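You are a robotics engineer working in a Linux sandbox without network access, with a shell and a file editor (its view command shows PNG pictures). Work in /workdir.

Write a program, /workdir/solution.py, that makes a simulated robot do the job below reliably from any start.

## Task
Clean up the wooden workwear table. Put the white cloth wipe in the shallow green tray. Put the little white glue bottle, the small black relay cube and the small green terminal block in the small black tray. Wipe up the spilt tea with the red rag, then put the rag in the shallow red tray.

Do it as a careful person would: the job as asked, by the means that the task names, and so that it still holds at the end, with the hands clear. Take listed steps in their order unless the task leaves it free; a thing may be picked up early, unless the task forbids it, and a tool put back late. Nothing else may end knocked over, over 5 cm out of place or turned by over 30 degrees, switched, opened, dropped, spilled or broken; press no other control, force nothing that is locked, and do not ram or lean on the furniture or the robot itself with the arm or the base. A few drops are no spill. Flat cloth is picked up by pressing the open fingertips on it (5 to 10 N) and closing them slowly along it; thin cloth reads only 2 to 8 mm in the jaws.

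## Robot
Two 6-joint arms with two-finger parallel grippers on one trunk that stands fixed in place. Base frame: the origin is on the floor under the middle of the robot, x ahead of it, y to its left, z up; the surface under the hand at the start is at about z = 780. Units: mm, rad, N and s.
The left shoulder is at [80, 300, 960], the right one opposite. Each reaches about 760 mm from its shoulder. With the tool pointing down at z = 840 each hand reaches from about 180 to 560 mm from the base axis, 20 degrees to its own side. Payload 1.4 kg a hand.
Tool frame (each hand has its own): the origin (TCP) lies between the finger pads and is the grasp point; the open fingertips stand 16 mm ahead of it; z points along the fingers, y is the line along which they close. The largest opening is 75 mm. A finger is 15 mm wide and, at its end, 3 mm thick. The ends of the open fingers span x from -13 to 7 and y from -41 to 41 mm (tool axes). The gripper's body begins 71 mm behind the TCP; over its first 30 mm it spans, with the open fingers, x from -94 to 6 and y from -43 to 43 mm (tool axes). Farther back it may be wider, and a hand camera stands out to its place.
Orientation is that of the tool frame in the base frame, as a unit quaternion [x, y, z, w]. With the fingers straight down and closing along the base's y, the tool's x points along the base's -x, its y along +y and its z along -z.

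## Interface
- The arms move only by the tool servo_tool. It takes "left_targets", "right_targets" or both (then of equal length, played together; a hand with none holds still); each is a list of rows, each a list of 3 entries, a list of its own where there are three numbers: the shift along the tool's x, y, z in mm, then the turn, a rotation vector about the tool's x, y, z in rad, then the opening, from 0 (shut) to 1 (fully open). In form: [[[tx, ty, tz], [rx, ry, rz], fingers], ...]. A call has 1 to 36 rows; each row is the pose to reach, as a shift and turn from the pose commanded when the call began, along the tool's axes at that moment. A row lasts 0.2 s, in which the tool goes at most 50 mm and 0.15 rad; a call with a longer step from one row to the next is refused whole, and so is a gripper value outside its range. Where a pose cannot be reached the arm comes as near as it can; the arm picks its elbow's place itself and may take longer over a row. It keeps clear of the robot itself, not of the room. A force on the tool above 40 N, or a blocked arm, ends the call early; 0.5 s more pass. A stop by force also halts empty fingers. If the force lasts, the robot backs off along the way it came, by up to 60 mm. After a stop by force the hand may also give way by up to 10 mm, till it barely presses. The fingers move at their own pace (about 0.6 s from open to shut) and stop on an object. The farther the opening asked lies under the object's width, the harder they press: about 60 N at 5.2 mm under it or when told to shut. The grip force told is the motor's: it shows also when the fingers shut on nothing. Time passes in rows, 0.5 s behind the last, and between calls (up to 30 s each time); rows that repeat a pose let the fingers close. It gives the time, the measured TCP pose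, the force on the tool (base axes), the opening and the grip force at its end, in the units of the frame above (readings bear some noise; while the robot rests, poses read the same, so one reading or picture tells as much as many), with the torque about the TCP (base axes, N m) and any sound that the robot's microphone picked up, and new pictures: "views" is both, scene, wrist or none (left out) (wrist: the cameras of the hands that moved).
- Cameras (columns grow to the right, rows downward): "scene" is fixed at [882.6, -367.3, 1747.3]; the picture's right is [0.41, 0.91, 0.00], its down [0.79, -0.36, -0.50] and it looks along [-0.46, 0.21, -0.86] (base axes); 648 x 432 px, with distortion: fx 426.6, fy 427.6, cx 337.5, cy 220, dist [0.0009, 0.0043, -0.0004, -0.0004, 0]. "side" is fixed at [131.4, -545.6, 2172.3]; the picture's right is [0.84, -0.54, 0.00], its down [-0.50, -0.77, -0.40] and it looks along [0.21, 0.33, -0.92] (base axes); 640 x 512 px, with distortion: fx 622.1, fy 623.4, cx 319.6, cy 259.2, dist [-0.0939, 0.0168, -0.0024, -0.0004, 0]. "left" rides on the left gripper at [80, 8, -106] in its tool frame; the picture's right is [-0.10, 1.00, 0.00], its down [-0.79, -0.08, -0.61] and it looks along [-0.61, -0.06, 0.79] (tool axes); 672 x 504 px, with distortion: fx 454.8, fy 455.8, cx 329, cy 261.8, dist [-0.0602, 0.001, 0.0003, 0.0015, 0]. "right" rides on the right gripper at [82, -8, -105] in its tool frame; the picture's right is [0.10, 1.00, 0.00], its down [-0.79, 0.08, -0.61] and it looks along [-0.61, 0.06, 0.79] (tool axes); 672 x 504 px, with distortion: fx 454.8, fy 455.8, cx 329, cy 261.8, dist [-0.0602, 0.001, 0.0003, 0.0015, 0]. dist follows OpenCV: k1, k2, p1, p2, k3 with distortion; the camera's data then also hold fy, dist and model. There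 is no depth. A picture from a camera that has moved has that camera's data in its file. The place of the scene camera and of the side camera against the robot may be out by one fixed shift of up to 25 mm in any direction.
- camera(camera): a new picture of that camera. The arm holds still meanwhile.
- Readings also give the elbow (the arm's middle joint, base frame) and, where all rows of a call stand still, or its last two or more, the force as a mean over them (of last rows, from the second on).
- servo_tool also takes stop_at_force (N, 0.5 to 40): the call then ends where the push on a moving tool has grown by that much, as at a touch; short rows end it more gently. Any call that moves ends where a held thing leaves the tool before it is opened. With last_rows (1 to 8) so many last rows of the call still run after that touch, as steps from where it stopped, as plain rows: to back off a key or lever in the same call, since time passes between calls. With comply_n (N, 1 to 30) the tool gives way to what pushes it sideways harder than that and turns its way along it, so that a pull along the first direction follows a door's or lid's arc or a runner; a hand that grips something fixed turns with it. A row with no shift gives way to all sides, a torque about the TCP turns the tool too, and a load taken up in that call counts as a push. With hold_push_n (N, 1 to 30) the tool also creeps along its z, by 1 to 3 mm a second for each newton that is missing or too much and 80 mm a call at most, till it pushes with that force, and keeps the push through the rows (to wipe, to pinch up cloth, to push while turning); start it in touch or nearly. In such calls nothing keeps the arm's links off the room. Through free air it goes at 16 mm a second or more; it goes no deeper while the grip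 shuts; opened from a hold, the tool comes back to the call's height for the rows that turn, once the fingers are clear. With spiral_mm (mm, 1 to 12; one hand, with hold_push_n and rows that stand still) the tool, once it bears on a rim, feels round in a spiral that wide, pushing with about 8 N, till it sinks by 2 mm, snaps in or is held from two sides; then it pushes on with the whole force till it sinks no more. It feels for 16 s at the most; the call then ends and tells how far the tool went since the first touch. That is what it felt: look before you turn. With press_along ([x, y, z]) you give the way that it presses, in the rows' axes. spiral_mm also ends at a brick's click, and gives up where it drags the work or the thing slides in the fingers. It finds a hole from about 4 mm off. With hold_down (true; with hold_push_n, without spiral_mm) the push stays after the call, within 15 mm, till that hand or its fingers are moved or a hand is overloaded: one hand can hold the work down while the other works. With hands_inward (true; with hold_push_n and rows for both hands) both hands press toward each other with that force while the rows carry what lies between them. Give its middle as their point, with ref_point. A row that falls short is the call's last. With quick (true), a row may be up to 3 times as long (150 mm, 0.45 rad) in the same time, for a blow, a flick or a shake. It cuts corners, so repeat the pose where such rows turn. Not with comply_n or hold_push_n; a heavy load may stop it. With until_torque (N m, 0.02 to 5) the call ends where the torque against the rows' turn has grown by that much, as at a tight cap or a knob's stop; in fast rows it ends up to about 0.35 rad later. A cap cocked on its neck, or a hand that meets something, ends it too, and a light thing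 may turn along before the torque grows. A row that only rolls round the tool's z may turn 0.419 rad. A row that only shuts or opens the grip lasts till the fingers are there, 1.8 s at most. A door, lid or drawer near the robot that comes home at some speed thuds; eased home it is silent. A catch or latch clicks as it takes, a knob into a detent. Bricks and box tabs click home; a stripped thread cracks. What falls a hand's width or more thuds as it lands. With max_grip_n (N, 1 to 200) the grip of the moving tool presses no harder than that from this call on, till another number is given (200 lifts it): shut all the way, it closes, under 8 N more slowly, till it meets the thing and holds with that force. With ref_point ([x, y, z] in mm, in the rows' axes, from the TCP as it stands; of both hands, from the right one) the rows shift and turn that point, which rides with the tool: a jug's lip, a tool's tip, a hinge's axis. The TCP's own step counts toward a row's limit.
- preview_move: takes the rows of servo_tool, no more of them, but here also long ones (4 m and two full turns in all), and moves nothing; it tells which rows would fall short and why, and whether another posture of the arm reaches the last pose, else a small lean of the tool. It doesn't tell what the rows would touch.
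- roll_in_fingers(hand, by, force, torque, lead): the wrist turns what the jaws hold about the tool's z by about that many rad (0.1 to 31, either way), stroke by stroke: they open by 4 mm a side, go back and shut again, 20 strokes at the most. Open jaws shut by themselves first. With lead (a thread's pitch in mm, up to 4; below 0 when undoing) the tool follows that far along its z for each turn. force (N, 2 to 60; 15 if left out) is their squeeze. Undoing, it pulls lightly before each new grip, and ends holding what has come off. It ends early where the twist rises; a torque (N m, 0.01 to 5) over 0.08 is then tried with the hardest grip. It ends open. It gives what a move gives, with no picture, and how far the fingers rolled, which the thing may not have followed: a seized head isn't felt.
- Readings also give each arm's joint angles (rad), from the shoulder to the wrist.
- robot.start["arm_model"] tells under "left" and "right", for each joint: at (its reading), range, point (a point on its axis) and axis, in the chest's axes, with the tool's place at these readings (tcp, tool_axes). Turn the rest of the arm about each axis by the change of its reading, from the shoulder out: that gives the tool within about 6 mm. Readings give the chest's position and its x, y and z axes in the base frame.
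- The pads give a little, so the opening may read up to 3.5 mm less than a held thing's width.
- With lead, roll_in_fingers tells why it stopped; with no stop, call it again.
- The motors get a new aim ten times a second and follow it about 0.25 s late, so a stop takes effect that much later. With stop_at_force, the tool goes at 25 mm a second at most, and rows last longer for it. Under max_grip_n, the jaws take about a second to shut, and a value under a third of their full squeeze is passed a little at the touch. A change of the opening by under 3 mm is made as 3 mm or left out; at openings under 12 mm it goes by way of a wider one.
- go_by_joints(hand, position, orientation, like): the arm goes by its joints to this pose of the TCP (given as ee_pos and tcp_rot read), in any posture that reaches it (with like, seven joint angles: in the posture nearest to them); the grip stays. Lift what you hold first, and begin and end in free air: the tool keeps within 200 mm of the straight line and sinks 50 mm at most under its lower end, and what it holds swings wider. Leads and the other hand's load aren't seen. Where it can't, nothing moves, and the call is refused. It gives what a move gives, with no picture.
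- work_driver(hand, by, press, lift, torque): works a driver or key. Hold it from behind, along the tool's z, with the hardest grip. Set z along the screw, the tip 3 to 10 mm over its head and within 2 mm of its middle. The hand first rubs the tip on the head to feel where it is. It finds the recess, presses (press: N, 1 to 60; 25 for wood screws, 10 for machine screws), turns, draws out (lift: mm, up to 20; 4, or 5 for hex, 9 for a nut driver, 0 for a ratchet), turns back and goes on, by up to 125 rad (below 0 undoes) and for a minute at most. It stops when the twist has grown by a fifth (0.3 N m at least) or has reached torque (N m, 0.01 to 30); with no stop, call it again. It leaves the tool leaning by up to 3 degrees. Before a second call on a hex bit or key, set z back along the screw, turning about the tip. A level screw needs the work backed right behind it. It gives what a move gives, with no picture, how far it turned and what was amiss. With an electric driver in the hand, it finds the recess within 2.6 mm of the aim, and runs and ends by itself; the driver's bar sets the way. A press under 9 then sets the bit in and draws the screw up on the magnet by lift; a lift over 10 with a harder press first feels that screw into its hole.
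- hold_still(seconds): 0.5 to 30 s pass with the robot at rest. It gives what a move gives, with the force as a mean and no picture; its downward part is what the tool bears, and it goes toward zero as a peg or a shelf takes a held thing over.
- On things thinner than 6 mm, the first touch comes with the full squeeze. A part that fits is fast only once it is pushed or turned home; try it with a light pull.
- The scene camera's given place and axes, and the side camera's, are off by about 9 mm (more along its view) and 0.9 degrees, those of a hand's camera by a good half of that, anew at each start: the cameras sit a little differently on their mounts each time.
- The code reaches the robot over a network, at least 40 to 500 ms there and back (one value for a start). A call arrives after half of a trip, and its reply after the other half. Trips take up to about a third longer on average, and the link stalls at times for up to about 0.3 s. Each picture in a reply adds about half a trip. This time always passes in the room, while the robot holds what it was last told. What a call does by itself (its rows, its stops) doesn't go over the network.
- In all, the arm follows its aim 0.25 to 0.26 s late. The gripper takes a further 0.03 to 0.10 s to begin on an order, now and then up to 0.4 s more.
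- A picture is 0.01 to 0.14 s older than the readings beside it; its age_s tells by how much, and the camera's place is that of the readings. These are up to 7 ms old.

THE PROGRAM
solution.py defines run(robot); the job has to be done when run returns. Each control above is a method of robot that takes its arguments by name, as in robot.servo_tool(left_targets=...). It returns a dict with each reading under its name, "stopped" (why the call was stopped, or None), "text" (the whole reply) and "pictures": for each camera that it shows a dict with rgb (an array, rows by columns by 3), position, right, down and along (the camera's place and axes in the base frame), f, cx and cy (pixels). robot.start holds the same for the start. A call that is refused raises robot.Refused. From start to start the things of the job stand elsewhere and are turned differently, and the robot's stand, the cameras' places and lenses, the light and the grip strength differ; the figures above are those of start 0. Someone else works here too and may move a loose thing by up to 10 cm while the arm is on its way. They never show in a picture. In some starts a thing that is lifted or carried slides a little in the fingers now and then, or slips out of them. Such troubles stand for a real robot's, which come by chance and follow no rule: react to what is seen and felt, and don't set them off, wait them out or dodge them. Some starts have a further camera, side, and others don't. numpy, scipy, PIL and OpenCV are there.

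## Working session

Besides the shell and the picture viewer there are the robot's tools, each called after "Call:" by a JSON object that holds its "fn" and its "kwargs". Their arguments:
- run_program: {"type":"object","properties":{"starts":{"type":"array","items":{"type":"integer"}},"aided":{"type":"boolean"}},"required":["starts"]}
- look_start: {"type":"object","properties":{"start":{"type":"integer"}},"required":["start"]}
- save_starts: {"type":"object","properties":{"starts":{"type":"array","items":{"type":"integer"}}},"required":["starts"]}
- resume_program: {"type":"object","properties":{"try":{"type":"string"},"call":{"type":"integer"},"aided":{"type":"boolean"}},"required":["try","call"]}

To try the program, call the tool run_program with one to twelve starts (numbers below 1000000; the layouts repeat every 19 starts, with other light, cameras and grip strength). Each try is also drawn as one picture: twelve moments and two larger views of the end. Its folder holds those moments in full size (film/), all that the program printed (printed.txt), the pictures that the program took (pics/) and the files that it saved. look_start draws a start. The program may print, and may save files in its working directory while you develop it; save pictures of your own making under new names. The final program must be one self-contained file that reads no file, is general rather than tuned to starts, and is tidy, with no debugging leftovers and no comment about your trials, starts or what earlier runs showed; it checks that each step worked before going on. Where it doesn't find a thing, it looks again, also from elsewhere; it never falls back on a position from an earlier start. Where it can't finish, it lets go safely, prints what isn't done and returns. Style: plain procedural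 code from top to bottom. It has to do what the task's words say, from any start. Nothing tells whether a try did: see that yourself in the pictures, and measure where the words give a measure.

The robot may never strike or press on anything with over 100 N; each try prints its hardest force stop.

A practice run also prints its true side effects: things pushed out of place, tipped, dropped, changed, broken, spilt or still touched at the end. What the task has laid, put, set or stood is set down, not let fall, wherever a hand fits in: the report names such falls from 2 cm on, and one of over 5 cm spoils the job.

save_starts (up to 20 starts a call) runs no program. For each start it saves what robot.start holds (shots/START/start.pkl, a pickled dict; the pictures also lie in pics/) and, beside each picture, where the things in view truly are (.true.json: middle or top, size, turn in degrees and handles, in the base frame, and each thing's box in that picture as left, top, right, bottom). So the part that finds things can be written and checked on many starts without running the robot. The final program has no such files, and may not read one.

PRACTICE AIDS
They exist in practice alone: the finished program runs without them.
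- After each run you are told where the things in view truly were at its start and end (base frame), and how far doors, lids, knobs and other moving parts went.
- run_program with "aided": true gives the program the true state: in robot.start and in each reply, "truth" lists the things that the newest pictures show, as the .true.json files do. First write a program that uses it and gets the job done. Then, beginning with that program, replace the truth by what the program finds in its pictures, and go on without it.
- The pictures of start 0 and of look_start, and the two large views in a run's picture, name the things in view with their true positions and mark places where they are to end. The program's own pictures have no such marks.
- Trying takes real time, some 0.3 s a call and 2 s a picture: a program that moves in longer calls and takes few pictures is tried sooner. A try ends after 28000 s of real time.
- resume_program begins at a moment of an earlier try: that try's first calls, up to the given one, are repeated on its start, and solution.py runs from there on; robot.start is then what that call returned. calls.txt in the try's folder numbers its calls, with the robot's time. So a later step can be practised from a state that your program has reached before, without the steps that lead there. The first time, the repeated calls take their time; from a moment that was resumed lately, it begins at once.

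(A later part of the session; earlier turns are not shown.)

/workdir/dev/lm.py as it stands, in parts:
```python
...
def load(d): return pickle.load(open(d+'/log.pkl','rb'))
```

View /workdir/dev/m.png

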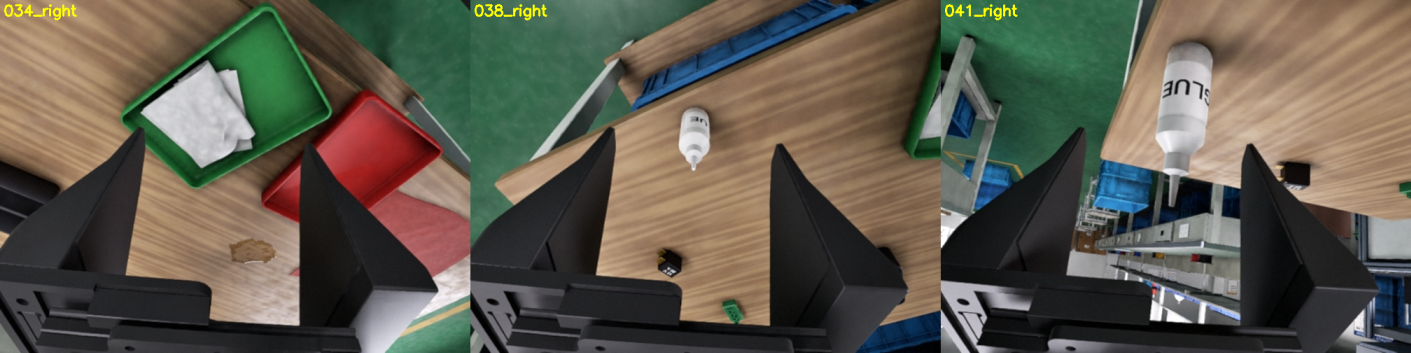

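```bash
cd /workdir; cat > dev/tr.sh <<'E'
#!/bin/bash
# tr.sh rundir from to : trace lines for calls from..to without scene-sight noise
awk -v a=${2:-0} -v b=${3:-9999} '$1>=a && $1<=b' /workdir/runs/$1/trace.txt | sed -e 's/ | [a-z]* joints allow.*//' -e 's/STOP stopped in row \([0-9]*\) ([a-z]* hand): the force on the tool changed.*/TOUCH \1/' | grep -v -e '-> None' -e '-> True$' -e '-> <view' -e "\. camera" -e "-> {" | sed -e 's/  */ /g' | cut -c1-${4:-170}
E
chmod +x dev/tr.sh; dev/tr.sh 006_start3 1 40 | grep -v "view scene"; ls runs/006_start3/pics | grep png | head -20 | tr '\n' ' '
```

```text
 1 4.3 . l n8 d[ 51.3 137.2 6.9] o75 => [ 256.4 438.1 1004. ] R[34.3 0.6 -0.1] F[2.5 0.5 1. ] g75.0/0.1 
 1 4.3 put_wipe 
 1 4.3 locate right glue bottle 
 1 4.3 park right 
 1 4.3 travel right [ 256.6 -437.7 1005. ] R[-35. -0. 0.] 
 2 6.8 . r n9 d[ 64.3 -209.9 4.4] o75 => [ 259.1 -438. 1004.5] R[-32.4 -1.3 0.8] F[ 2.9 -0.7 2.1] g75.0/0.0 
 4 6.8 sight_rigid <view side> green tray -> <seen <green tray [ 401.1 -112.1 780. ] yaw 0 (0, 0)> score 0.83>
 4 6.8 sight_flat <view side> wipe -> <seen <wipe [ 401. -280.3 780. ] yaw 179 [202.1 100.3 5. ]> score 1.00>
 4 6.8 sight_rigid <view side> glue bottle -> <seen <glue bottle [ 387.1 -364.3 780. ] yaw 2 (0, 0)> score 0.98>
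 4 6.8 look_at right [ 387.1 -364.3 780. ] 330 
 4 6.8 travel right [ 307.5 -348.6 965.2] R[-11.1 5. 0. ] 
 5 9.3 . r n5 d[ 6.1 100.8 40.8] o75 => [ 306.1 -349.7 966.1] R[-9. 3.8 1.1] F[ 5.7 -2.3 1.8] g75.0/0.0 
 6 9.3 sight_flat <view right> wipe -> <seen <wipe [ 384.3 -287.5 780. ] yaw 0 [200. 100. 5.]> score 0.76>
 6 9.3 sight_rigid <view right> glue bottle -> <seen <glue bottle [ 386.2 -362. 780. ] yaw 15 (0, 0)> score 0.83>
 6 9.3 note <glue bottle [ 386.2 -362. 780. ] yaw 15 (0, 0)> 
 6 9.3 -> <glue bottle [ 386.2 -362. 780. ] yaw 15 (0, 0)>
 6 9.3 locate right wipe 
 6 9.3 look_at right [ 401.8 -282.6 780. ] 350 
 6 9.3 travel right [ 310.5 -287.2 982.4] R[2.9 5. 0. ] 
 7 11.1 . r n3 d[ 4.3 62.7 -15.4] o75 => [ 309.4 -286.7 979.2] R[5.2 4. 1.2] F[ 0.7 0.3 -1. ] g75.0/0.0 
 8 11.1 sight_flat <view right> wipe -> <seen <wipe [ 402.4 -280.9 780. ] yaw 178 [202. 100.4 5. ]> score 0.92>
 8 11.1 note <wipe [ 402.4 -280.9 780. ] yaw 178 [202. 100.4 5. ]> 
 8 11.1 -> <wipe [ 402.4 -280.9 780. ] yaw 178 [202. 100.4 5. ]>
 8 11.1 take_cloth right <wipe [ 402.4 -280.9 780. ] yaw 178 [202. 100.4 5. ]> 
 8 11.1 plan_pinch right <wipe [ 402.4 -280.9 780. ] yaw 178 [202. 100.4 5. ]> -> ([ 402.4 -278.3 796.8], R[ 88.5 -10. 0. ])
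 8 11.1 travel right [ 402.4 -278.3 886.8] R[ 88.5 -10. 0. ] 
 9 15.4 . r n17 d[-86.8 -2.2 98.6] o60 => [ 404.2 -277. 893.3] R[90.8 -8.7 0.1] F[-0.5 -0.5 0.9] g60.1/0.1 
 9 15.4 settle right [ 402.4 -278.3 886.8] R[ 88.5 -10. 0. ] 8 
 9 15.4 settle right [ 402.4 -278.3 814.8] R[ 88.5 -10. 0. ] 6 step=12 stop_at_force=14
 10 19.2 . r n7 d[-10.6 1.6 77.8] o60 => [ 402.1 -277.9 816.5] R[91.4 -8.9 1.1] F[0.6 0.8 2.3] g60.1/0.1 stop_at_force=14
 11 19.2 touch_down right [ 402.4 -278.3 796.8] R[ 88.5 -10. 0. ] 5 
 12 21.4 . r n6 d[-3.1 -0.8 22.5] o60 => [ 403.3 -278.4 797.9] R[91.2 -9.1 1.2] F[0.2 0.8 0.5] g60.1/0.1 stop_at_force=5 TOUCH 6
 12 21.4 -> 1.1
 13 22.8 . r n4 d[0 0 0] o60 => [ 404.9 -278.4 797. ] R[91.1 -9.2 0.7] F[1.6 1.9 6.1] g60.1/0.1 hold_push_n=7
 14 32.2 . r n13 d[0 0 0] o0 => [ 408.4 -283.5 796. ] R[ 91. -11.3 -0.1] F[-0.1 0.9 10.8] g3.1/55.1 max_grip_n=200 hold_push_n=7
 15 33.3 . r n2 d[0 0 0] o0 => [ 408.4 -283.5 796. ] R[ 91. -11.3 -0.1] F[-0.2 1.1 9.3] g3.1/54.5 
 15 33.3 rise right 850.0 step=10
 16 35.3 . r n7 d[ 10.6 -0.1 -53. ] o0 => [ 401. -281.4 824.8] R[91.5 -9.7 1.9] F[ 1. -0.1 -1.8] g3.0/54.9 
 17 36.9 . r n4 d[ 6.5 -6.5 -24.7] o0 => [ 408.8 -281.9 849.5] R[ 90.9 -10.2 0.2] F[ 5. 2.7 -1.2] g3.0/55.4 
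 17 36.9 rise right 1005.0 step=20
 18 39.1 . r n8 d[ 27.6 0.7 -153. ] o0 => [ 407. -281.1 1004.1] R[ 90.6 -10.2 -0.7] F[-1.9 -1. -3. ] g3.0/55.0 
 18 39.1 lay_cloth right green tray 
 18 39.1 survey (green tray) (scene, side) 
 19 39.1 travel right (400.8, -111.8, 1005.0) R[91.5 -0. 0. ] 
 20 41.4 . r n7 d[-166.5 4.1 -30.8] o0 => [ 399.8 -115.6 1011.2] R[94. 2.4 -5. ] F[-4.6 -3.7 -4. ] g3.0/54.5 
 21 41.4 survey (green tray) (scene, side) 
 23 45.0 . r n12 d[ 2.3 10.9 140.8] o0 => [ 404.8 -108.6 874.3] R[93.8 0.8 0.7] F[-3.8 -2.5 0.7] g3.0/55.0 
 23 45.0 settle right [ 400.8 -111.8 820. ] R[91.5 -0. 0. ] 6 step=10 stop_at_force=10
 24 47.8 . r n7 d[ 3.7 3.6 54.3] o0 => [ 400.2 -110.4 820.5] R[94.1 0.5 1.3] F[0.7 0.7 0.9] g3.0/55.2 stop_at_force=10
 25 49.8 . r n4 d[0 0 0] o32 => [ 398.9 -110.6 819. ] R[94.1 0.6 1.8] F[-2.6 -2.2 0.5] g32.0/0.0 
 25 49.8 rise right 930.0 step=15
 26 52.5 . r n10 d[ -1.2 3.6 -110.9] o32 => [ 397.5 -111.8 919.1] R[94.2 -0.2 3.1] F[-0.5 -0.4 -2.2] g32.0/0.1 
 27 53.3 . r n1 d[ -1.1 -0.9 -11. ] o32 => [ 399.1 -111.6 930. ] R[94.1 0.6 1.8] F[-1.5 -2.6 -3.2] g32.0/0.1 
 27 53.3 look_at right [ 400.8 -111.8 790. ] 340 
 27 53.3 travel right [ 310.8 -161.5 975.6] R[28.9 10. 0. ] 
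 28 56.5 . r n13 d[ 42.9 93.1 -43.1] o75 => [ 311.5 -157.3 980. ] R[31.4 9.9 1.4] F[3.2 2.7 1. ] g74.8/0.0 
 30 56.5 put_part glue bottle 
 30 56.5 survey (black tray, green tray, red tray, glue bottle, relay, terminal block) (scene) 
 31 56.5 locate right glue bottle 
 31 56.5 look_at right [ 386.2 -362. 780. ] 330 
 31 56.5 travel right [ 306.5 -346.8 965.2] R[-10.8 5. 0. ] 
 32 60.0 . r n8 d[ 104.1 -159. -7.1] o75 => [ 307.3 -348.4 965.8] R[-8.5 4.3 1.2] F[ 5. -0.1 0.4] g74.8/0.1 
 33 60.0 sight_rigid <view right> glue bottle -> <seen <glue bottle [ 384.5 -363.8 780. ] yaw 14 (0, 0)> score 0.82>
 33 60.0 note <glue bottle [ 384.5 -363.8 780. ] yaw 14 (0, 0)> 
 33 60.0 -> <glue bottle [ 384.5 -363.8 780. ] yaw 14 (0, 0)>
 33 60.0 take_part <glue bottle [ 384.5 -363.8 780. ] yaw 14 (0, 0)> 
 33 60.0 plan_grasp <glue bottle [ 384.5 -363.8 780. ] yaw 14 (0, 0)> -> <point=[ 380.7 -363.1 826.8] heading=-11.1 pitch=40.0>
 33 60.0 travel right [ 342.9 -355.7 872.7] R[-11.1 40. 0. ] 
 34 63.0 . r n8 d[-29.2 -4. 95.4] o75 => [ 341.1 -357.8 875.2] R[-9.1 39. 0.5] F[2.1 0.3 3.1] g74.8/0.1 
 34 63.0 settle right [ 342.9 -355.7 872.7] R[-11.1 40. 0. ] 6 
 34 63.0 check_place <glue bottle [ 384.5 -363.8 780. ] yaw 14 (0, 0)> <point=[ 380.7 -363.1 826.8] heading=-11.1 pitch=40.0> 
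 35 63.0 sight_flat <view right> wipe -> <seen <wipe [ 492.1 -385. 780. ] yaw 167 [126. 48.1 5. ]> score 1.00>
 35 63.0 !! it is not where it was seen
 35 63.0 !! it is not where it was seen
 35 63.0 recover right 
 35 63.0 rise right 910 step=15
 36 65.2 . r n3 d[-21.9 0.3 -27.1] o75 => [ 338.3 -356.4 902.9] R[-9.2 38.4 0.7] F[ 0. 1. -3.6] g74.8/0.1 
 36 65.2 survey (black tray, green tray, red tray, glue bottle, relay, terminal block) (scene) 
 37 65.2 locate right glue bottle 
 37 65.2 look_at right [ 384.5 -363.8 780. ] 330 
 37 65.2 travel right [ 304.9 -348.2 965.2] R[-11.1 5. 0. ] 
 38 68.1 . r n7 d[-11.8 3.6 -70.1] o75 => [ 304.7 -349.4 968.6] R[-8.9 4.6 1.6] F[-3.2 -0.1 -2.1] g74.8/0.0 
 39 68.1 sight_rigid <view right> glue bottle -> <seen <glue bottle [ 384.7 -362.1 780. ] yaw 14 (0, 0)> score 0.82>
 39 68.1 note <glue bottle [ 384.7 -362.1 780. ] yaw 14 (0, 0)> 
 39 68.1 -> <glue bottle [ 384.7 -362.1 780. ] yaw 14 (0, 0)>
 39 68.1 take_part <glue bottle [ 384.7 -362.1 780. ] yaw 14 (0, 0)> 
 39 68.1 plan_grasp <glue bottle [ 384.7 -362.1 780. ] yaw 14 (0, 0)> -> <point=[ 381. -361.4 826.8] heading=-10.8 pitch=40.0>
 39 68.1 travel right [ 343.1 -354.2 872.7] R[-10.8 40. 0. ] 
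 40 70.7 . r n6 d[-30.9 -1.6 98.6] o75 => [ 346.2 -355. 877.1] R[-8.9 38.8 0.7] F[ 0.8 -0.5 2.2] g74.8/0.0 
 40 70.7 settle right [ 343.1 -354.2 872.7] R[-10.8 40. 0. ] 6 
 40 70.7 check_place <glue bottle [ 384.7 -362.1 780. ] yaw 14 (0, 0)> <point=[ 381. -361.4 826.8] heading=-10.8 pitch=40.0> 
000_left.png 000_right.png 000_scene.png 000_side.png 004_scene.png 005_side.png 007_right.png 009_right.png 013_right.png 024_scene.png 026_right.png 027_scene.png 036_right.png 037_scene.png 038_scene.png 040_right.png 043_right.png 045_scene.png 047_right.png 050_right.png 
```

```bash
cd /workdir; grep -n "put_part\|do_tea" runs/006_start0/trace.txt; dev/tr.sh 006_start0 70 135 | grep -v "view scene"
```

```text
104: 27   59.0 put_part  glue bottle 
365: 69  124.1 put_part  relay 
476:102  171.5 put_part  terminal block 
733:178  268.6 do_tea  
 70 124.1 locate right relay 
 70 124.1 look_at right [ 496.3 -554.8 780. ] 290 
 70 124.1 travel right [ 432.9 -517.7 925.1] R[-30.3 10. 0. ] 
 71 127.8 . r n10 d[-129. 113.6 83.7] o75 => [ 434.8 -517. 934.7] R[-31.4 12.9 -2.1] F[-8.9 5.9 -3.1] g74.9/0.0 
 72 127.8 sight_rigid <view right> black tray -> <seen <black tray [ 640.8 -345.9 780. ] yaw 92 (0, 0)> score 0.29>
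 72 127.8 sight_rigid <view right> relay -> <seen <relay [ 487.2 -567.5 780. ] yaw 200 (0, 0)> score 0.68>
 72 127.8 note <relay [ 487.2 -567.5 780. ] yaw 200 (0, 0)> 
 72 127.8 -> <relay [ 487.2 -567.5 780. ] yaw 200 (0, 0)>
 72 127.8 take_part <relay [ 487.2 -567.5 780. ] yaw 200 (0, 0)> 
 72 127.8 plan_grasp <relay [ 487.2 -567.5 780. ] yaw 200 (0, 0)> -> <point=[ 481.5 -569.5 804. ] heading=379.7 pitch=40.0>
 72 127.8 travel right [ 445.2 -582.5 850. ] R[19.7 40. -0. ] 
 73 133.6 . r n11 d[-23.1 -47.1 94. ] o75 => [ 444.5 -582. 850.4] R[20.4 38.4 -2.9] F[-3.9 5. 1.4] g74.9/0.0 
 73 133.6 settle right [ 445.2 -582.5 850. ] R[19.7 40. -0. ] 6 
 73 133.6 check_place <relay [ 487.2 -567.5 780. ] yaw 200 (0, 0)> <point=[ 481.5 -569.5 804. ] heading=379.7 pitch=40.0> 
 74 133.6 sight_flat <view right> wipe -> <seen <wipe [ 478.9 -376.3 780. ] yaw 59 [90.6 50.8 5. ]> score 0.67>
 74 133.6 sight_rigid <view right> relay -> <seen <relay [ 477.2 -566. 780. ] yaw 199 (0, 0)> score 1.01>
 74 133.6 note <relay [ 477.2 -566. 780. ] yaw 199 (0, 0)> 
 74 133.6 -> <relay [ 477.2 -566. 780. ] yaw 199 (0, 0)>
 74 133.6 settle right [ 462.4 -571.3 815.5] R[19.7 40. -0. ] 4 step=10 stop_at_force=12
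 75 137.0 . r n6 d[ 5.6 5.8 39.9] o75 => [ 463.9 -575.3 819.2] R[20.8 39.5 -3.1] F[-1.5 0.3 2.7] g74.9/0.0 stop_at_force=12
 76 137.9 . r n1 d[2.3 4.4 2.7] o75 => [ 462.4 -570.6 812.2] R[20. 39.2 -2.6] F[ 0. -0.7 1.7] g74.9/0.1 stop_at_force=12
 76 137.9 check_place <relay [ 477.2 -566. 780. ] yaw 199 (0, 0)> <point=[ 471.5 -568.1 804. ] heading=379.7 pitch=40.0> 
 77 137.9 sight_rigid <view right> relay -> <seen <relay [ 477.3 -563.8 780. ] yaw 199 (0, 0)> score 0.73>
 77 137.9 note <relay [ 477.3 -563.8 780. ] yaw 199 (0, 0)> 
 77 137.9 -> <relay [ 477.3 -563.8 780. ] yaw 199 (0, 0)>
 77 137.9 settle right [ 471.6 -565.8 804. ] R[19.7 40. -0. ] 2.5 step=5 stop_at_force=10
 78 140.2 . r n4 d[-2.8 1.9 12.8] o75 => [ 470.6 -564.6 805.6] R[20.4 39. -3.3] F[-4.6 2.6 2.3] g74.9/0.1 stop_at_force=10
 79 142.6 . r n5 d[0 0 0] o28 => [ 471.6 -564.8 805.2] R[20.1 39. -3.2] F[-1.9 0.2 1.6] g28.1/0.1 
 80 143.9 . r n2 d[0 0 0] o0 => [ 471.7 -564.9 805.2] R[20.1 39.1 -3.3] F[-1.7 1.4 0.9] g21.2/28.6 max_grip_n=30
 80 143.9 rise right 849.0 step=12
 81 145.3 . r n4 d[-27.6 -1.9 -33.9] o0 => [ 468.7 -561.5 835.3] R[19.1 38.3 -1.7] F[ 0. 0.1 -2. ] g21.2/29.0 
 82 146.4 . r n2 d[-9.8 -4.5 -9.5] o0 => [ 471.4 -564.4 848.1] R[19.9 38.9 -3. ] F[ 4.1 -3.9 -1.8] g21.2/29.1 
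 82 146.4 set_part 
 82 146.4 survey (black tray) (scene, side) 
 83 146.4 look_at right [ 649.6 -330.1 800. ] 290 (20, 16) 
 83 146.4 travel right [ 532.1 -399.7 911. ] R[-2.9 40. 0. ] 
 84 148.8 . r n7 d[-127.5 135.2 15. ] o0 => [ 533.8 -401.2 910.9] R[-1.2 41. -4. ] F[ 6.5 -2.4 -1. ] g21.2/29.7 
 85 148.8 sight_rigid <view right> black tray -> <seen <black tray [ 639.3 -332.1 780. ] yaw 90 (0, 0)> score 0.54>
 85 148.8 note <black tray [ 639.3 -332.1 780. ] yaw 90 (0, 0)> 
 85 148.8 travel right [ 651.5 -364. 869.2] R[-48.2 45. -0. ] 
 86 152.4 . r n9 d[-60.7 47. 105.2] o0 => [ 651.3 -365.8 883.1] R[-50.3 48.1 0.8] F[ 5.3 -0.2 0.2] g21.2/28.9 
 86 152.4 settle right [ 651.5 -364. 862.2] R[-48.2 45. -0. ] 4 
 87 153.2 . r n1 d[16.4 1.1 13.1] o0 => [ 648.7 -364. 858.6] R[-48.1 46.9 -1.9] F[-7.8 -1.7 0.1] g21.2/29.5 
 88 154.1 . r n1 d[-3.9 2. -1.1] o0 => [ 653.4 -363.9 859.7] R[-49. 47.5 -0.8] F[ 9.9 -0.5 -0.1] g21.2/29.1 
 89 154.1 survey (black tray) (scene, side) 
 90 154.1 settle right [ 651.5 -364. 821.2] R[-48.2 45. -0. ] 4 step=8 stop_at_force=10
 91 157.0 . r n5 d[29.2 -1.2 25.2] o0 => [ 653.4 -364.1 830.5] R[-49.5 47.9 -0.2] F[-0.1 -0.4 3. ] g21.2/29.1 stop_at_force=10
 92 158.2 . r n2 d[ 7.8 -1.4 5.3] o0 => [ 649. -364.8 819.5] R[-47.8 47. -2. ] F[-11.9 -1.2 -0.3] g21.2/29.2 stop_at_force=10 TOUCH 2
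 92 158.2 touch_down right [ 651.5 -364. 807.2] R[-48.2 45. -0. ] 4 
 93 159.2 . r n4 d[10.5 2.7 11.2] o0 => [ 650.8 -364.7 820.9] R[-48. 47.2 -1.7] F[ 2.9 -0.2 -0.3] g21.2/29.5 stop_at_force=4 TOUCH 2
 94 160.8 . r n5 d[12.3 1.3 11.3] o0 => [ 650.8 -364.5 817.3] R[-48.3 47.4 -1.5] F[3.4 0.2 0.1] g21.2/29.5 stop_at_force=4 TOUCH 5
 95 161.9 . r n4 d[9.6 1. 8.9] o0 => [ 651.9 -364.2 817.4] R[-48.4 47.6 -1.2] F[6.4 0.3 1.2] g21.2/29.0 stop_at_force=4 TOUCH 2
 96 162.9 . r n4 d[10.1 -0. 8.6] o0 => [ 650.8 -365.2 817.4] R[-48.4 47.6 -1.2] F[-4.9 -0.9 -1.1] g21.2/28.9 stop_at_force=4 TOUCH 2
 96 162.9 -> 10.2
 97 165.3 . r n5 d[0 0 0] o31 => [ 651.6 -365.2 818.6] R[-48.7 47.6 -0.9] F[0.4 0.2 1. ] g31.3/0.0 
 97 165.3 note <relay [ 656.7 -371.8 783. ] yaw -228 (0, 0)> 
 97 165.3 rise right 887.4 step=10
 98 167.8 . r n9 d[-50.8 -0.7 -46.3] o31 => [ 650.4 -366.1 874.5] R[-47.8 47.1 -2. ] F[-2.1 0.2 -2.1] g31.3/0.1 
 99 168.8 . r n2 d[-9.6 1.2 -8.7] o31 => [ 651.1 -365.2 889. ] R[-48.5 47.4 -1.2] F[-3.6 -0.7 -2. ] g31.3/0.0 
 99 168.8 in_black_tray relay 
 99 168.8 look_at right [ 639.3 -332.1 790. ] 280 
 99 168.8 travel right [ 549.1 -327.1 913.2] R[-3.2 20. 0. ] 
100 171.5 . r n10 d[ 47.3 -53.1 -86. ] o75 => [ 549.7 -325.4 913.3] R[-4.1 21.9 -2.2] F[ 3.7 -0.5 -0.6] g74.9/0.1 
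102 171.5 put_part terminal block 
102 171.5 survey (black tray, green tray, red tray, glue bottle, terminal block) (scene) 
103 171.5 locate right terminal block 
103 171.5 look_at right [ 652.6 -520.3 780. ] 290 
103 171.5 travel right [ 551. -482.5 901.2] R[-20.4 25. 0. ] 
104 174.7 . r n6 d[ -7.1 -155.9 22.1] o75 => [ 550.2 -481. 911.6] R[-20. 26.7 -2.2] F[-3.4 3.3 -0.7] g74.9/0.0 
105 174.7 sight_rigid <view right> terminal block -> <seen <terminal block [ 649.8 -529.3 780. ] yaw -6 (0, 0)> score 0.87>
105 174.7 note <terminal block [ 649.8 -529.3 780. ] yaw -6 (0, 0)> 
105 174.7 -> <terminal block [ 649.8 -529.3 780. ] yaw -6 (0, 0)>
105 174.7 take_part <terminal block [ 649.8 -529.3 780. ] yaw -6 (0, 0)> 
105 174.7 plan_grasp <terminal block [ 649.8 -529.3 780. ] yaw -6 (0, 0)> -> <point=[ 643.7 -528.7 798. ] heading=-5.5 pitch=40.0>
105 174.7 travel right [ 605.4 -525. 844. ] R[-5.5 40. 0. ] 
106 177.1 . r n4 d[-29.4 -19.1 91.3] o75 => [ 605.2 -525.8 845.6] R[-5.1 40.8 -3.4] F[-6.3 3.5 0.5] g74.9/0.1 
106 177.1 settle right [ 605.4 -525. 844. ] R[-5.5 40. 0. ] 6 
106 177.1 check_place <terminal block [ 649.8 -529.3 780. ] yaw -6 (0, 0)> <point=[ 643.7 -528.7 798. ] heading=-5.5 pitch=40.0> 
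107 177.1 sight_rigid <view right> terminal block -> <seen <terminal block [ 642.5 -526.7 780. ] yaw -4 (0, 0)> score 1.12>
107 177.1 note <terminal block [ 642.5 -526.7 780. ] yaw -4 (0, 0)> 
107 177.1 -> <terminal block [ 642.5 -526.7 780. ] yaw -4 (0, 0)>
107 177.1 settle right [ 626.9 -525.2 809.5] R[-5.5 40. 0. ] 4 step=10 stop_at_force=12
108 180.2 . r n6 d[ 7.3 4.9 41.2] o75 => [ 627.1 -528.6 809.6] R[-4.8 40.9 -2.9] F[-6.2 2. 0.9] g74.9/0.1 stop_at_force=12
108 180.2 check_place <terminal block [ 642.5 -526.7 780. ] yaw -4 (0, 0)> <point=[ 636.5 -526.1 798. ] heading=-5.5 pitch=40.0> 
109 180.2 sight_rigid <view right> terminal block -> <seen <terminal block [ 646.1 -523.6 780. ] yaw -4 (0, 0)> score 1.12>
109 180.2 note <terminal block [ 646.1 -523.6 780. ] yaw -4 (0, 0)> 
109 180.2 -> <terminal block [ 646.1 -523.6 780. ] yaw -4 (0, 0)>
109 180.2 settle right [ 640.1 -523. 798. ] R[-5.5 40. 0. ] 2.5 step=5 stop_at_force=10
110 182.3 . r n5 d[-1.8 7.5 16.6] o75 => [ 642.4 -526.7 805.6] R[-4.4 41.4 -3.6] F[-10.7 2.6 2.2] g74.9/0.0 stop_at_force=10
111 183.4 . r n3 d[7. 3.7 3.8] o75 => [ 642.5 -527.2 806.7] R[-4.5 41.4 -3.6] F[ 1.8 -1. -0.5] g74.9/0.7 stop_at_force=10 TOUCH 2
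112 184.6 . r n3 d[7.8 4.3 4.5] o75 => [ 642.4 -527.3 806.8] R[-4.4 41.6 -3.6] F[-1.2 -0.2 -0.5] g74.9/0.1 stop_at_force=10 TOUCH 2
113 185.6 . r n3 d[7.8 4.4 4.6] o75 => [ 641.8 -527. 807.6] R[-4.5 41.3 -3.6] F[-9.3 3.1 -0.2] g74.9/0.1 stop_at_force=10 TOUCH 2
113 185.6 -> False
113 185.6 !! the fingers don't get down to it
113 185.6 recover right 
113 185.6 rise right 877.6 step=15
114 187.4 . r n6 d[-46.2 -3.3 -52.5] o75 => [ 640.9 -527.7 867.2] R[-4.9 40.1 -3. ] F[-10.5 4.7 -2.9] g74.9/0.0 
115 188.3 . r n1 d[-7.3 0.4 -7.5] o75 => [ 641.8 -526.6 876.2] R[-4.6 41. -3.4] F[-3.9 1.2 -1.5] g74.9/0.1 
115 188.3 survey (black tray, green tray, red tray, glue bottle, terminal block) (scene) 
116 188.3 locate right terminal block 
116 188.3 look_at right [ 646.1 -523.6 780. ] 290 
116 188.3 travel right [ 544.7 -484.9 901.2] R[-20.9 25. -0. ] 
117 190.6 . r n4 d[ 59.1 28.7 -86.4] o75 => [ 547.3 -486.9 903.6] R[-20.9 27.2 -2.3] F[ 5.6 -3. 1.6] g74.9/0.1 
118 190.6 sight_rigid <view right> terminal block -> <seen <terminal block [ 650.1 -526.2 780. ] yaw -4 (0, 0)> score 0.88>
118 190.6 note <terminal block [ 650.1 -526.2 780. ] yaw -4 (0, 0)> 
118 190.6 -> <terminal block [ 650.1 -526.2 780. ] yaw -4 (0, 0)>
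118 190.6 take_part <terminal block [ 650.1 -526.2 780. ] yaw -4 (0, 0)> 
118 190.6 plan_grasp <terminal block [ 650.1 -526.2 780. ] yaw -4 (0, 0)> -> <point=[ 644.1 -525.7 798. ] heading=-4.4 pitch=40.0>
118 190.6 travel right [ 605.7 -522.8 844. ] R[-4.4 40. 0. ] 
119 193.2 . r n4 d[-32.6 -9.3 84.3] o75 => [ 604.7 -519.8 856.1] R[-3.7 40.9 -3.7] F[ 4.4 -0.9 0.9] g74.9/0.0 
119 193.2 settle right [ 605.7 -522.8 844. ] R[-4.4 40. 0. ] 6 
120 194.0 . r n1 d[ 7.1 -2.2 10.1] o75 => [ 605.1 -521.7 841.8] R[-3.8 40.5 -2.9] F[-10.2 5.3 -0.7] g74.9/0.0 
120 194.0 check_place <terminal block [ 650.1 -526.2 780. ] yaw -4 (0, 0)> <point=[ 644.1 -525.7 798. ] heading=-4.4 pitch=40.0> 
121 194.0 sight_rigid <view right> terminal block -> <seen <terminal block [ 643.3 -526.8 780. ] yaw -5 (0, 0)> score 1.12>
121 194.0 note <terminal block [ 643.3 -526.8 780. ] yaw -5 (0, 0)> 
121 194.0 -> <terminal block [ 643.3 -526.8 780. ] yaw -5 (0, 0)>
121 194.0 settle right [ 627.7 -525.6 809.5] R[-4.4 40. 0. ] 4 step=10 stop_at_force=12
122 196.9 . r n5 d[ 3.6 -0.4 39.5] o75 => [ 626.9 -527.7 810.2] R[-3.5 40.9 -3.1] F[-8.7 4.4 1.8] g74.9/0.2 stop_at_force=12
122 196.9 check_place <terminal block [ 643.3 -526.8 780. ] yaw -5 (0, 0)> <point=[ 637.3 -526.4 798. ] heading=-4.4 pitch=40.0> 
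123 196.9 sight_rigid <view right> terminal block -> <seen <terminal block [ 645.2 -524.2 780. ] yaw -4 (0, 0)> score 1.12>
123 196.9 note <terminal block [ 645.2 -524.2 780. ] yaw -4 (0, 0)> 
123 196.9 -> <terminal block [ 645.2 -524.2 780. ] yaw -4 (0, 0)>
123 196.9 settle right [ 639.1 -523.7 798. ] R[-4.4 40. 0. ] 2.5 step=5 stop_at_force=10
124 199.0 . r n5 d[-1.1 5.6 16.8] o75 => [ 639.9 -528.3 805.1] R[-3.4 41.4 -3.2] F[-13. 4.7 3. ] g74.9/0.0 stop_at_force=10
125 200.4 . r n3 d[5.5 4.8 4.4] o75 => [ 639.7 -528.7 806.8] R[-3.7 40.5 -3.7] F[-8.2 3.9 -0.3] g74.9/0.0 stop_at_force=10 TOUCH 3
126 201.8 . r n3 d[6.4 5.3 5.8] o75 => [ 642. -529.5 806.5] R[-3.7 40.6 -3.3] F[-0.8 1.5 -0.1] g74.9/0.1 stop_at_force=10 TOUCH 3
127 202.8 . r n3 d[8. 5.8 4. ] o75 => [ 642.6 -530.2 807.5] R[-3.8 40.5 -3.2] F[0.9 0.1 0. ] g74.9/0.0 stop_at_force=10 TOUCH 2
127 202.8 -> False
127 202.8 !! the fingers don't get down to it
127 202.8 recover right 
127 202.8 rise right 877.5 step=15
128 204.7 . r n6 d[-45.5 -3. -53.1] o75 => [ 641.8 -531.1 869.9] R[-3.8 39.8 -2.9] F[-10.3 5.6 -2.4] g74.9/0.1 
128 204.7 survey (black tray, green tray, red tray, glue bottle, terminal block) (scene) 
129 204.7 locate right terminal block 
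129 204.7 look_at right [ 645.2 -524.2 780. ] 290 
129 204.7 travel right [ 543.8 -485.4 901.2] R[-21. 25. -0.] 
130 207.1 . r n5 d[ 57.5 34.6 -90.4] o75 => [ 545.4 -487.1 897.6] R[-21.2 26.3 -2.1] F[ 6.9 -2.8 0.8] g74.9/0.0 
131 207.1 sight_rigid <view right> terminal block -> <seen <terminal block [ 650.6 -526.5 780. ] yaw -4 (0, 0)> score 0.83>
131 207.1 note <terminal block [ 650.6 -526.5 780. ] yaw -4 (0, 0)> 
131 207.1 -> <terminal block [ 650.6 -526.5 780. ] yaw -4 (0, 0)>
131 207.1 take_part <terminal block [ 650.6 -526.5 780. ] yaw -4 (0, 0)> 
131 207.1 plan_grasp <terminal block [ 650.6 -526.5 780. ] yaw -4 (0, 0)> -> <point=[ 644.6 -526.1 798. ] heading=-4.4 pitch=40.0>
131 207.1 travel right [ 606.2 -523.1 844. ] R[-4.4 40. 0. ] 
132 209.8 . r n5 d[-38.7 -8.7 79.3] o75 => [ 604.7 -518.6 856.5] R[-3.8 40.9 -3.2] F[ 2.4 -0.7 -0.1] g74.9/0.0 
132 209.8 settle right [ 606.2 -523.1 844. ] R[-4.4 40. 0. ] 6 
133 210.7 . r n1 d[ 6.9 -3.8 10.9] o75 => [ 605. -523.9 842.7] R[-3.6 40.6 -3.1] F[-10.1 4.2 0.2] g74.9/0.1 
133 210.7 check_place <terminal block [ 650.6 -526.5 780. ] yaw -4 (0, 0)> <point=[ 644.6 -526.1 798. ] heading=-4.4 pitch=40.0> 
134 210.7 sight_rigid <view right> terminal block -> <seen <terminal block [ 644. -526.7 780. ] yaw -4 (0, 0)> score 1.11>
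134 210.7 note <terminal block [ 644. -526.7 780. ] yaw -4 (0, 0)> 
134 210.7 -> <terminal block [ 644. -526.7 780. ] yaw -4 (0, 0)>
134 210.7 settle right [ 628.4 -525.5 809.5] R[-4.4 40. 0. ] 4 step=10 stop_at_force=12
135 213.6 . r n6 d[ 3.8 2. 40.4] o75 => [ 630. -530.7 811.8] R[-3. 41.5 -3.6] F[-8.5 2.4 0. ] g74.9/0.0 stop_at_force=12
```

```bash
cd /workdir; grep -n "put_part\|do_tea" runs/006_start3/trace.txt; dev/tr.sh 006_start3 72 92 | grep -v "view scene.*tray"; python3 - <<'E'
import pickle
s,L=pickle.load(open('/workdir/runs/006_start3/log.pkl','rb'))
for i,(n,k,r) in enumerate(L[:110]):
    for t in r.get('truth') or []:
        if t['name']=='glue bottle' and i>60: print(i+1,n,k.get('camera'),t['centre'])
print([r['stopped'] for n,k,r in L if r.get('stopped')][0])
print([r['text'] for n,k,r in L if r.get('stopped')][0][:1500])
print(L[3][2].keys(), s['truth'][0], s['truth'][2])
E
```

```text
117: 30   56.5 put_part  glue bottle 
412: 81  127.5 put_part  relay 
520:111  173.2 put_part  terminal block 
621:144  222.0 do_tea  
 72 116.9 . r n8 d[-31.7 -4.8 98.6] o75 => [ 346.8 -355.5 878.1] R[-8.7 39.5 0.6] F[0.3 0.5 3.1] g74.8/0.0 
 72 116.9 settle right [ 343.6 -353.9 872.7] R[-10.8 40. 0. ] 6 
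 73 117.7 . r n1 d[6.1 1.1 2. ] o75 => [ 343.2 -353.3 870.8] R[-9. 38.6 1.3] F[1.3 0.7 0.8] g74.8/0.1 
 73 117.7 check_place <glue bottle [ 385.2 -361.8 780. ] yaw 4 (0, 0)> <point=[ 381.5 -361.1 826.8] heading=-10.8 pitch=40.0> 
 74 117.7 sight_flat <view right> wipe -> <seen <wipe [ 495.1 -386.8 780. ] yaw 166 [136.4 48.5 5. ]> score 1.00>
 74 117.7 !! it is not where it was seen
 74 117.7 !! it is not where it was seen
 74 117.7 recover right 
 74 117.7 rise right 910 step=15
 75 119.8 . r n4 d[-24.4 0.7 -30.6] o75 => [ 339.5 -353.6 902.1] R[-9.2 37.7 1.5] F[ 0.2 1.4 -2.8] g74.8/0.1 
 75 119.8 survey (black tray, green tray, red tray, glue bottle, relay, terminal block) (scene) 
 76 119.8 sight_rigid <view scene> glue bottle -> <seen <glue bottle [ 387.2 -364.7 780. ] yaw 1 (0, 0)> score 0.55>
 76 119.8 sight_rigid <view scene> relay -> <seen <relay [ 326.3 -396.7 780. ] yaw 91 (0, 0)> score 0.73>
 76 119.8 sight_rigid <view scene> terminal block -> <seen <terminal block [ 602.6 -386.3 780. ] yaw 194 (0, 0)> score 1.00>
 76 119.8 locate right glue bottle 
 76 119.8 look_at right [ 385.2 -361.8 780. ] 330 
 76 119.8 travel right [ 305.5 -346.7 965.2] R[-10.8 5. 0. ] 
 77 122.8 . r n8 d[-11.2 3.2 -71.1] o75 => [ 304.9 -347.3 969.9] R[-8.5 4.9 1.7] F[-3.4 -0.4 -3. ] g74.8/0.1 
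 78 122.8 sight_rigid <view right> glue bottle -> <seen <glue bottle [ 385.3 -362. 780. ] yaw 15 (0, 0)> score 0.82>
 78 122.8 note <glue bottle [ 385.3 -362. 780. ] yaw 15 (0, 0)> 
 78 122.8 -> <glue bottle [ 385.3 -362. 780. ] yaw 15 (0, 0)>
 78 122.8 take_part <glue bottle [ 385.3 -362. 780. ] yaw 15 (0, 0)> 
 78 122.8 plan_grasp <glue bottle [ 385.3 -362. 780. ] yaw 15 (0, 0)> -> <point=[ 381.5 -361.2 826.8] heading=-10.8 pitch=40.0>
 78 122.8 travel right [ 343.7 -354. 872.7] R[-10.8 40. 0. ] 
 79 125.5 . r n6 d[-30.8 -4. 100.1] o75 => [ 345.4 -354.5 875.9] R[-8.4 38.8 0.6] F[-0.2 1.1 1.2] g74.8/0.0 
 79 125.5 settle right [ 343.7 -354. 872.7] R[-10.8 40. 0. ] 6 
 79 125.5 check_place <glue bottle [ 385.3 -362. 780. ] yaw 15 (0, 0)> <point=[ 381.5 -361.2 826.8] heading=-10.8 pitch=40.0> 
 80 125.5 sight_flat <view right> wipe -> <seen <wipe [ 486.9 -385. 780. ] yaw 173 [120.8 47.1 5. ]> score 1.00>
 80 125.5 sight_rigid <view right> glue bottle -> <seen <glue bottle [ 867.1 -447.6 780. ] yaw -238 (0, 0)> score 0.64>
 80 125.5 note <glue bottle [ 867.1 -447.6 780. ] yaw -238 (0, 0)> 
 80 125.5 !! it is not where it was seen
 80 125.5 !! it is not where it was seen
 80 125.5 recover right 
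 80 125.5 rise right 910 step=15
 81 127.5 . r n3 d[-21.4 0.3 -26.6] o75 => [ 342.5 -354.5 903.3] R[-8.6 38. 0.7] F[ 0.6 0.4 -3.4] g74.8/0.0 
 81 127.5 -> False
 81 127.5 put_part relay 
 81 127.5 survey (black tray, green tray, red tray, glue bottle, relay, terminal block) (scene) 
 82 127.5 sight_rigid <view scene> glue bottle -> <seen <glue bottle [ 387.3 -364.8 780. ] yaw 1 (0, 0)> score 0.56>
 82 127.5 sight_rigid <view scene> relay -> <seen <relay [ 326.4 -396.9 780. ] yaw 96 (0, 0)> score 0.67>
 82 127.5 sight_rigid <view scene> terminal block -> <seen <terminal block [ 602.8 -386.4 780. ] yaw 195 (0, 0)> score 1.00>
 82 127.5 locate right relay 
 82 127.5 look_at right [ 326. -396.7 780. ] 290 
 82 127.5 travel right [ 281.7 -380.6 935.7] R[-20. -0. 0.] 
 83 130.6 . r n9 d[ 24.4 -34.2 -60.5] o75 => [ 282.9 -378. 937.9] R[-17.2 -0.5 1.7] F[-0.8 1.5 -1.1] g74.8/0.0 
 84 130.6 sight_rigid <view right> glue bottle -> <seen <glue bottle [ 382.6 -364.3 780. ] yaw -12 (0, 0)> score 0.80>
 84 130.6 sight_rigid <view right> relay -> <seen <relay [ 324.3 -397. 780. ] yaw 83 (0, 0)> score 1.04>
 84 130.6 note <relay [ 324.3 -397. 780. ] yaw 83 (0, 0)> 
 84 130.6 -> <relay [ 324.3 -397. 780. ] yaw 83 (0, 0)>
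 84 130.6 take_part <relay [ 324.3 -397. 780. ] yaw 83 (0, 0)> 
 84 130.6 plan_grasp <relay [ 324.3 -397. 780. ] yaw 83 (0, 0)> -> <point=[ 325.1 -391.1 804. ] heading=262.7 pitch=40.0>
 84 130.6 travel right [ 329.9 -352.8 850. ] R[-97.3 40. 0. ] 
 85 137.3 . r n18 d[-38.2 35.5 88.7] o75 => [ 328.7 -355.8 850.5] R[-94.4 39. -1.5] F[-3.6 -1.9 -0.5] g74.8/0.1 
 85 137.3 settle right [ 329.9 -352.8 850. ] R[-97.3 40. 0. ] 6 
 85 137.3 check_place <relay [ 324.3 -397. 780. ] yaw 83 (0, 0)> <point=[ 325.1 -391.1 804. ] heading=262.7 pitch=40.0> 
 86 137.3 sight_flat <view right> wipe -> <seen <wipe [ 410.7 -456.7 780. ] yaw 113 [151.4 52.1 5. ]> score 0.89>
 86 137.3 sight_rigid <view right> relay -> <seen <relay [ 319. -385.7 780. ] yaw 84 (0, 0)> score 0.86>
 86 137.3 note <relay [ 319. -385.7 780. ] yaw 84 (0, 0)> 
 86 137.3 -> <relay [ 319. -385.7 780. ] yaw 84 (0, 0)>
 86 137.3 settle right [ 321. -370.1 815.5] R[-97.3 40. 0. ] 4 step=10 stop_at_force=12
 87 140.2 . r n5 d[10.5 -5.6 36.7] o75 => [ 325.4 -368.6 818.4] R[-94.3 38.9 -0.7] F[-0.3 0.7 1.2] g74.8/0.2 stop_at_force=12
 88 141.1 . r n1 d[ 0.4 -4.2 3.5] o75 => [ 320.2 -369.9 813.8] R[-94. 38.9 -1.2] F[2.2 0.3 1.4] g74.8/0.0 stop_at_force=12
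 88 141.1 check_place <relay [ 319. -385.7 780. ] yaw 84 (0, 0)> <point=[ 319.8 -379.7 804. ] heading=262.7 pitch=40.0> 
 89 141.1 sight_flat <view right> wipe -> <seen <wipe [ 535.1 -625.4 780. ] yaw 127 [422.3 99.8 5. ]> score 0.60>
 89 141.1 sight_rigid <view right> relay -> <seen <relay [ 318.9 -390.7 780. ] yaw 82 (0, 0)> score 0.92>
 89 141.1 note <relay [ 318.9 -390.7 780. ] yaw 82 (0, 0)> 
 89 141.1 -> <relay [ 318.9 -390.7 780. ] yaw 82 (0, 0)>
 89 141.1 settle right [ 319.6 -384.7 804. ] R[-97.3 40. 0. ] 2.5 step=5 stop_at_force=10
 90 143.5 . r n5 d[-5.4 0.8 16.9] o75 => [ 320.1 -385.4 805.1] R[-94.3 38.6 -0.8] F[-0.4 1.8 2.4] g74.8/0.1 stop_at_force=10
 91 145.4 . r n5 d[0 0 0] o28 => [ 320.2 -385.8 804.8] R[-94.1 38.7 -0.8] F[0.6 1.2 0.8] g27.8/0.0 
 92 146.8 . r n2 d[0 0 0] o0 => [ 320.1 -385.9 804.4] R[-94.1 38.8 -0.9] F[0. 1. 2.3] g21.4/25.8 max_grip_n=30
 92 146.8 rise right 849.0 step=12
62 servo_tool None [386.0, -363.0, 827.0]
63 camera scene [386.0, -363.0, 827.0]
64 servo_tool None [386.0, -363.0, 827.0]
65 camera right [386.0, -363.0, 827.0]
66 servo_tool None [386.0, -363.0, 827.0]
67 camera right [386.0, -363.0, 827.0]
68 servo_tool None [386.0, -363.0, 827.0]
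69 camera scene [386.0, -363.0, 827.0]
70 servo_tool None [386.0, -363.0, 827.0]
71 camera right [386.0, -363.0, 827.0]
72 servo_tool None [386.0, -363.0, 827.0]
73 servo_tool None [386.0, -363.0, 827.0]
74 camera right [386.0, -363.0, 827.0]
75 servo_tool None [386.0, -363.0, 827.0]
76 camera scene [386.0, -363.0, 827.0]
77 servo_tool None [386.0, -363.0, 827.0]
78 camera right [386.0, -363.0, 827.0]
79 servo_tool None [386.0, -363.0, 827.0]
80 camera right [386.0, -363.0, 827.0]
81 servo_tool None [386.0, -363.0, 827.0]
82 camera scene [386.0, -363.0, 827.0]
83 servo_tool None [386.0, -363.0, 827.0]
84 camera right [386.0, -363.0, 827.0]
85 servo_tool None [386.0, -363.0, 827.0]
86 camera right [386.0, -363.0, 827.0]
87 servo_tool None [393.0, -363.0, 827.0]
88 servo_tool None [393.0, -363.0, 827.0]
89 camera right [393.0, -363.0, 827.0]
90 servo_tool None [397.0, -365.0, 827.0]
91 servo_tool None [397.0, -365.0, 827.0]
92 servo_tool None [397.0, -365.0, 827.0]
93 servo_tool None [397.0, -365.0, 827.0]
94 camera scene [397.0, -365.0, 827.0]
95 servo_tool None [443.0, -352.0, 793.0]
96 camera right [443.0, -352.0, 793.0]
97 servo_tool None [443.0, -352.0, 793.0]
98 servo_tool None [443.0, -352.0, 793.0]
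99 camera right [443.0, -352.0, 793.0]
100 camera scene [443.0, -352.0, 793.0]
101 servo_tool None [443.0, -352.0, 793.0]
102 servo_tool None [443.0, -352.0, 793.0]
103 servo_tool None [443.0, -352.0, 793.0]
104 servo_tool None [443.0, -352.0, 793.0]
105 servo_tool None [443.0, -352.0, 793.0]
106 servo_tool None [443.0, -352.0, 793.0]
107 servo_tool None [443.0, -352.0, 793.0]
108 servo_tool None [443.0, -352.0, 793.0]
109 servo_tool None [443.0, -352.0, 793.0]
110 camera right [443.0, -352.0, 793.0]
stopped in row 6 (right hand): the force on the tool changed by as much as was asked; the commanded pose now lies on the row's line, as far along as the tool got
t: 21.4
left_ee_pos: [255.7, 437.6, 1003.9]
left_tcp_rot: [-0.295, 0.956, 0.002, 0.003]
left_ft_force: [0.4, -0.1, -0.2]
left_ft_torque: [-0.02, 0.01, 0.0]
left_finger_gap: 75.0
left_finger_force: 0.1
left_joint angles: [-0.611, 0.038, 0.0, 1.691, 1.405, 1.573, -0.012]
left_elbow: [85.1, 317.1, 1224.0]
right_ee_pos: [403.3, -278.4, 797.9]
right_tcp_rot: [0.712, -0.698, 0.049, 0.063]
right_ft_force: [0.2, 0.8, 0.5]
right_ft_torque: [0.02, 0.05, 0.01]
right_finger_gap: 60.1
right_finger_force: 0.1
right_joint angles: [0.258, 0.565, 0.0, 1.899, 0.735, 1.719, -1.328]
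right_elbow: [215.9, -259.0, 1182.8]
right joints allow a turn about the tool's z of: [3.491, -0.698]
chest position: [0.0, -0.2, 960.0]
chest axes: [[1.0, 0.0, 0.0], [0.0, 1.0, 0.0], [0.0, 0.0, 1.0]]
stopped in row 6 (right hand): the force on the tool changed by as much as was asked; the commanded pose now lies on the row's line, as far along as the tool got
dict_keys(['stopped', 'text', 'taken', 'truth', 'pictures']) {'name': 'white wipe', 'centre': [400.0, -282.0, 781.0], 'corners': [[299.0, -229.0, 781.0], [301.0, -329.0, 781.0], [501.0, -331.0, 781.0], [500.0, -232.0, 781.0]], 'top_z': 788.0, 'own_corners': [[501.0, -331.0, 781.0], [499.0, -331.0, 783.0], [301.0, -326.0, 782.0], [301.0, -329.0, 781.0]], 'lies_open': 0.52} {'name': 'glue bottle', 'centre': [386.0, -363.0, 827.0], 'size': [28.0, 27.0, 95.0], 'yaw': -112.0, 'tilt': 0, 'foot_top_z': [780.0, 875.0]}
```

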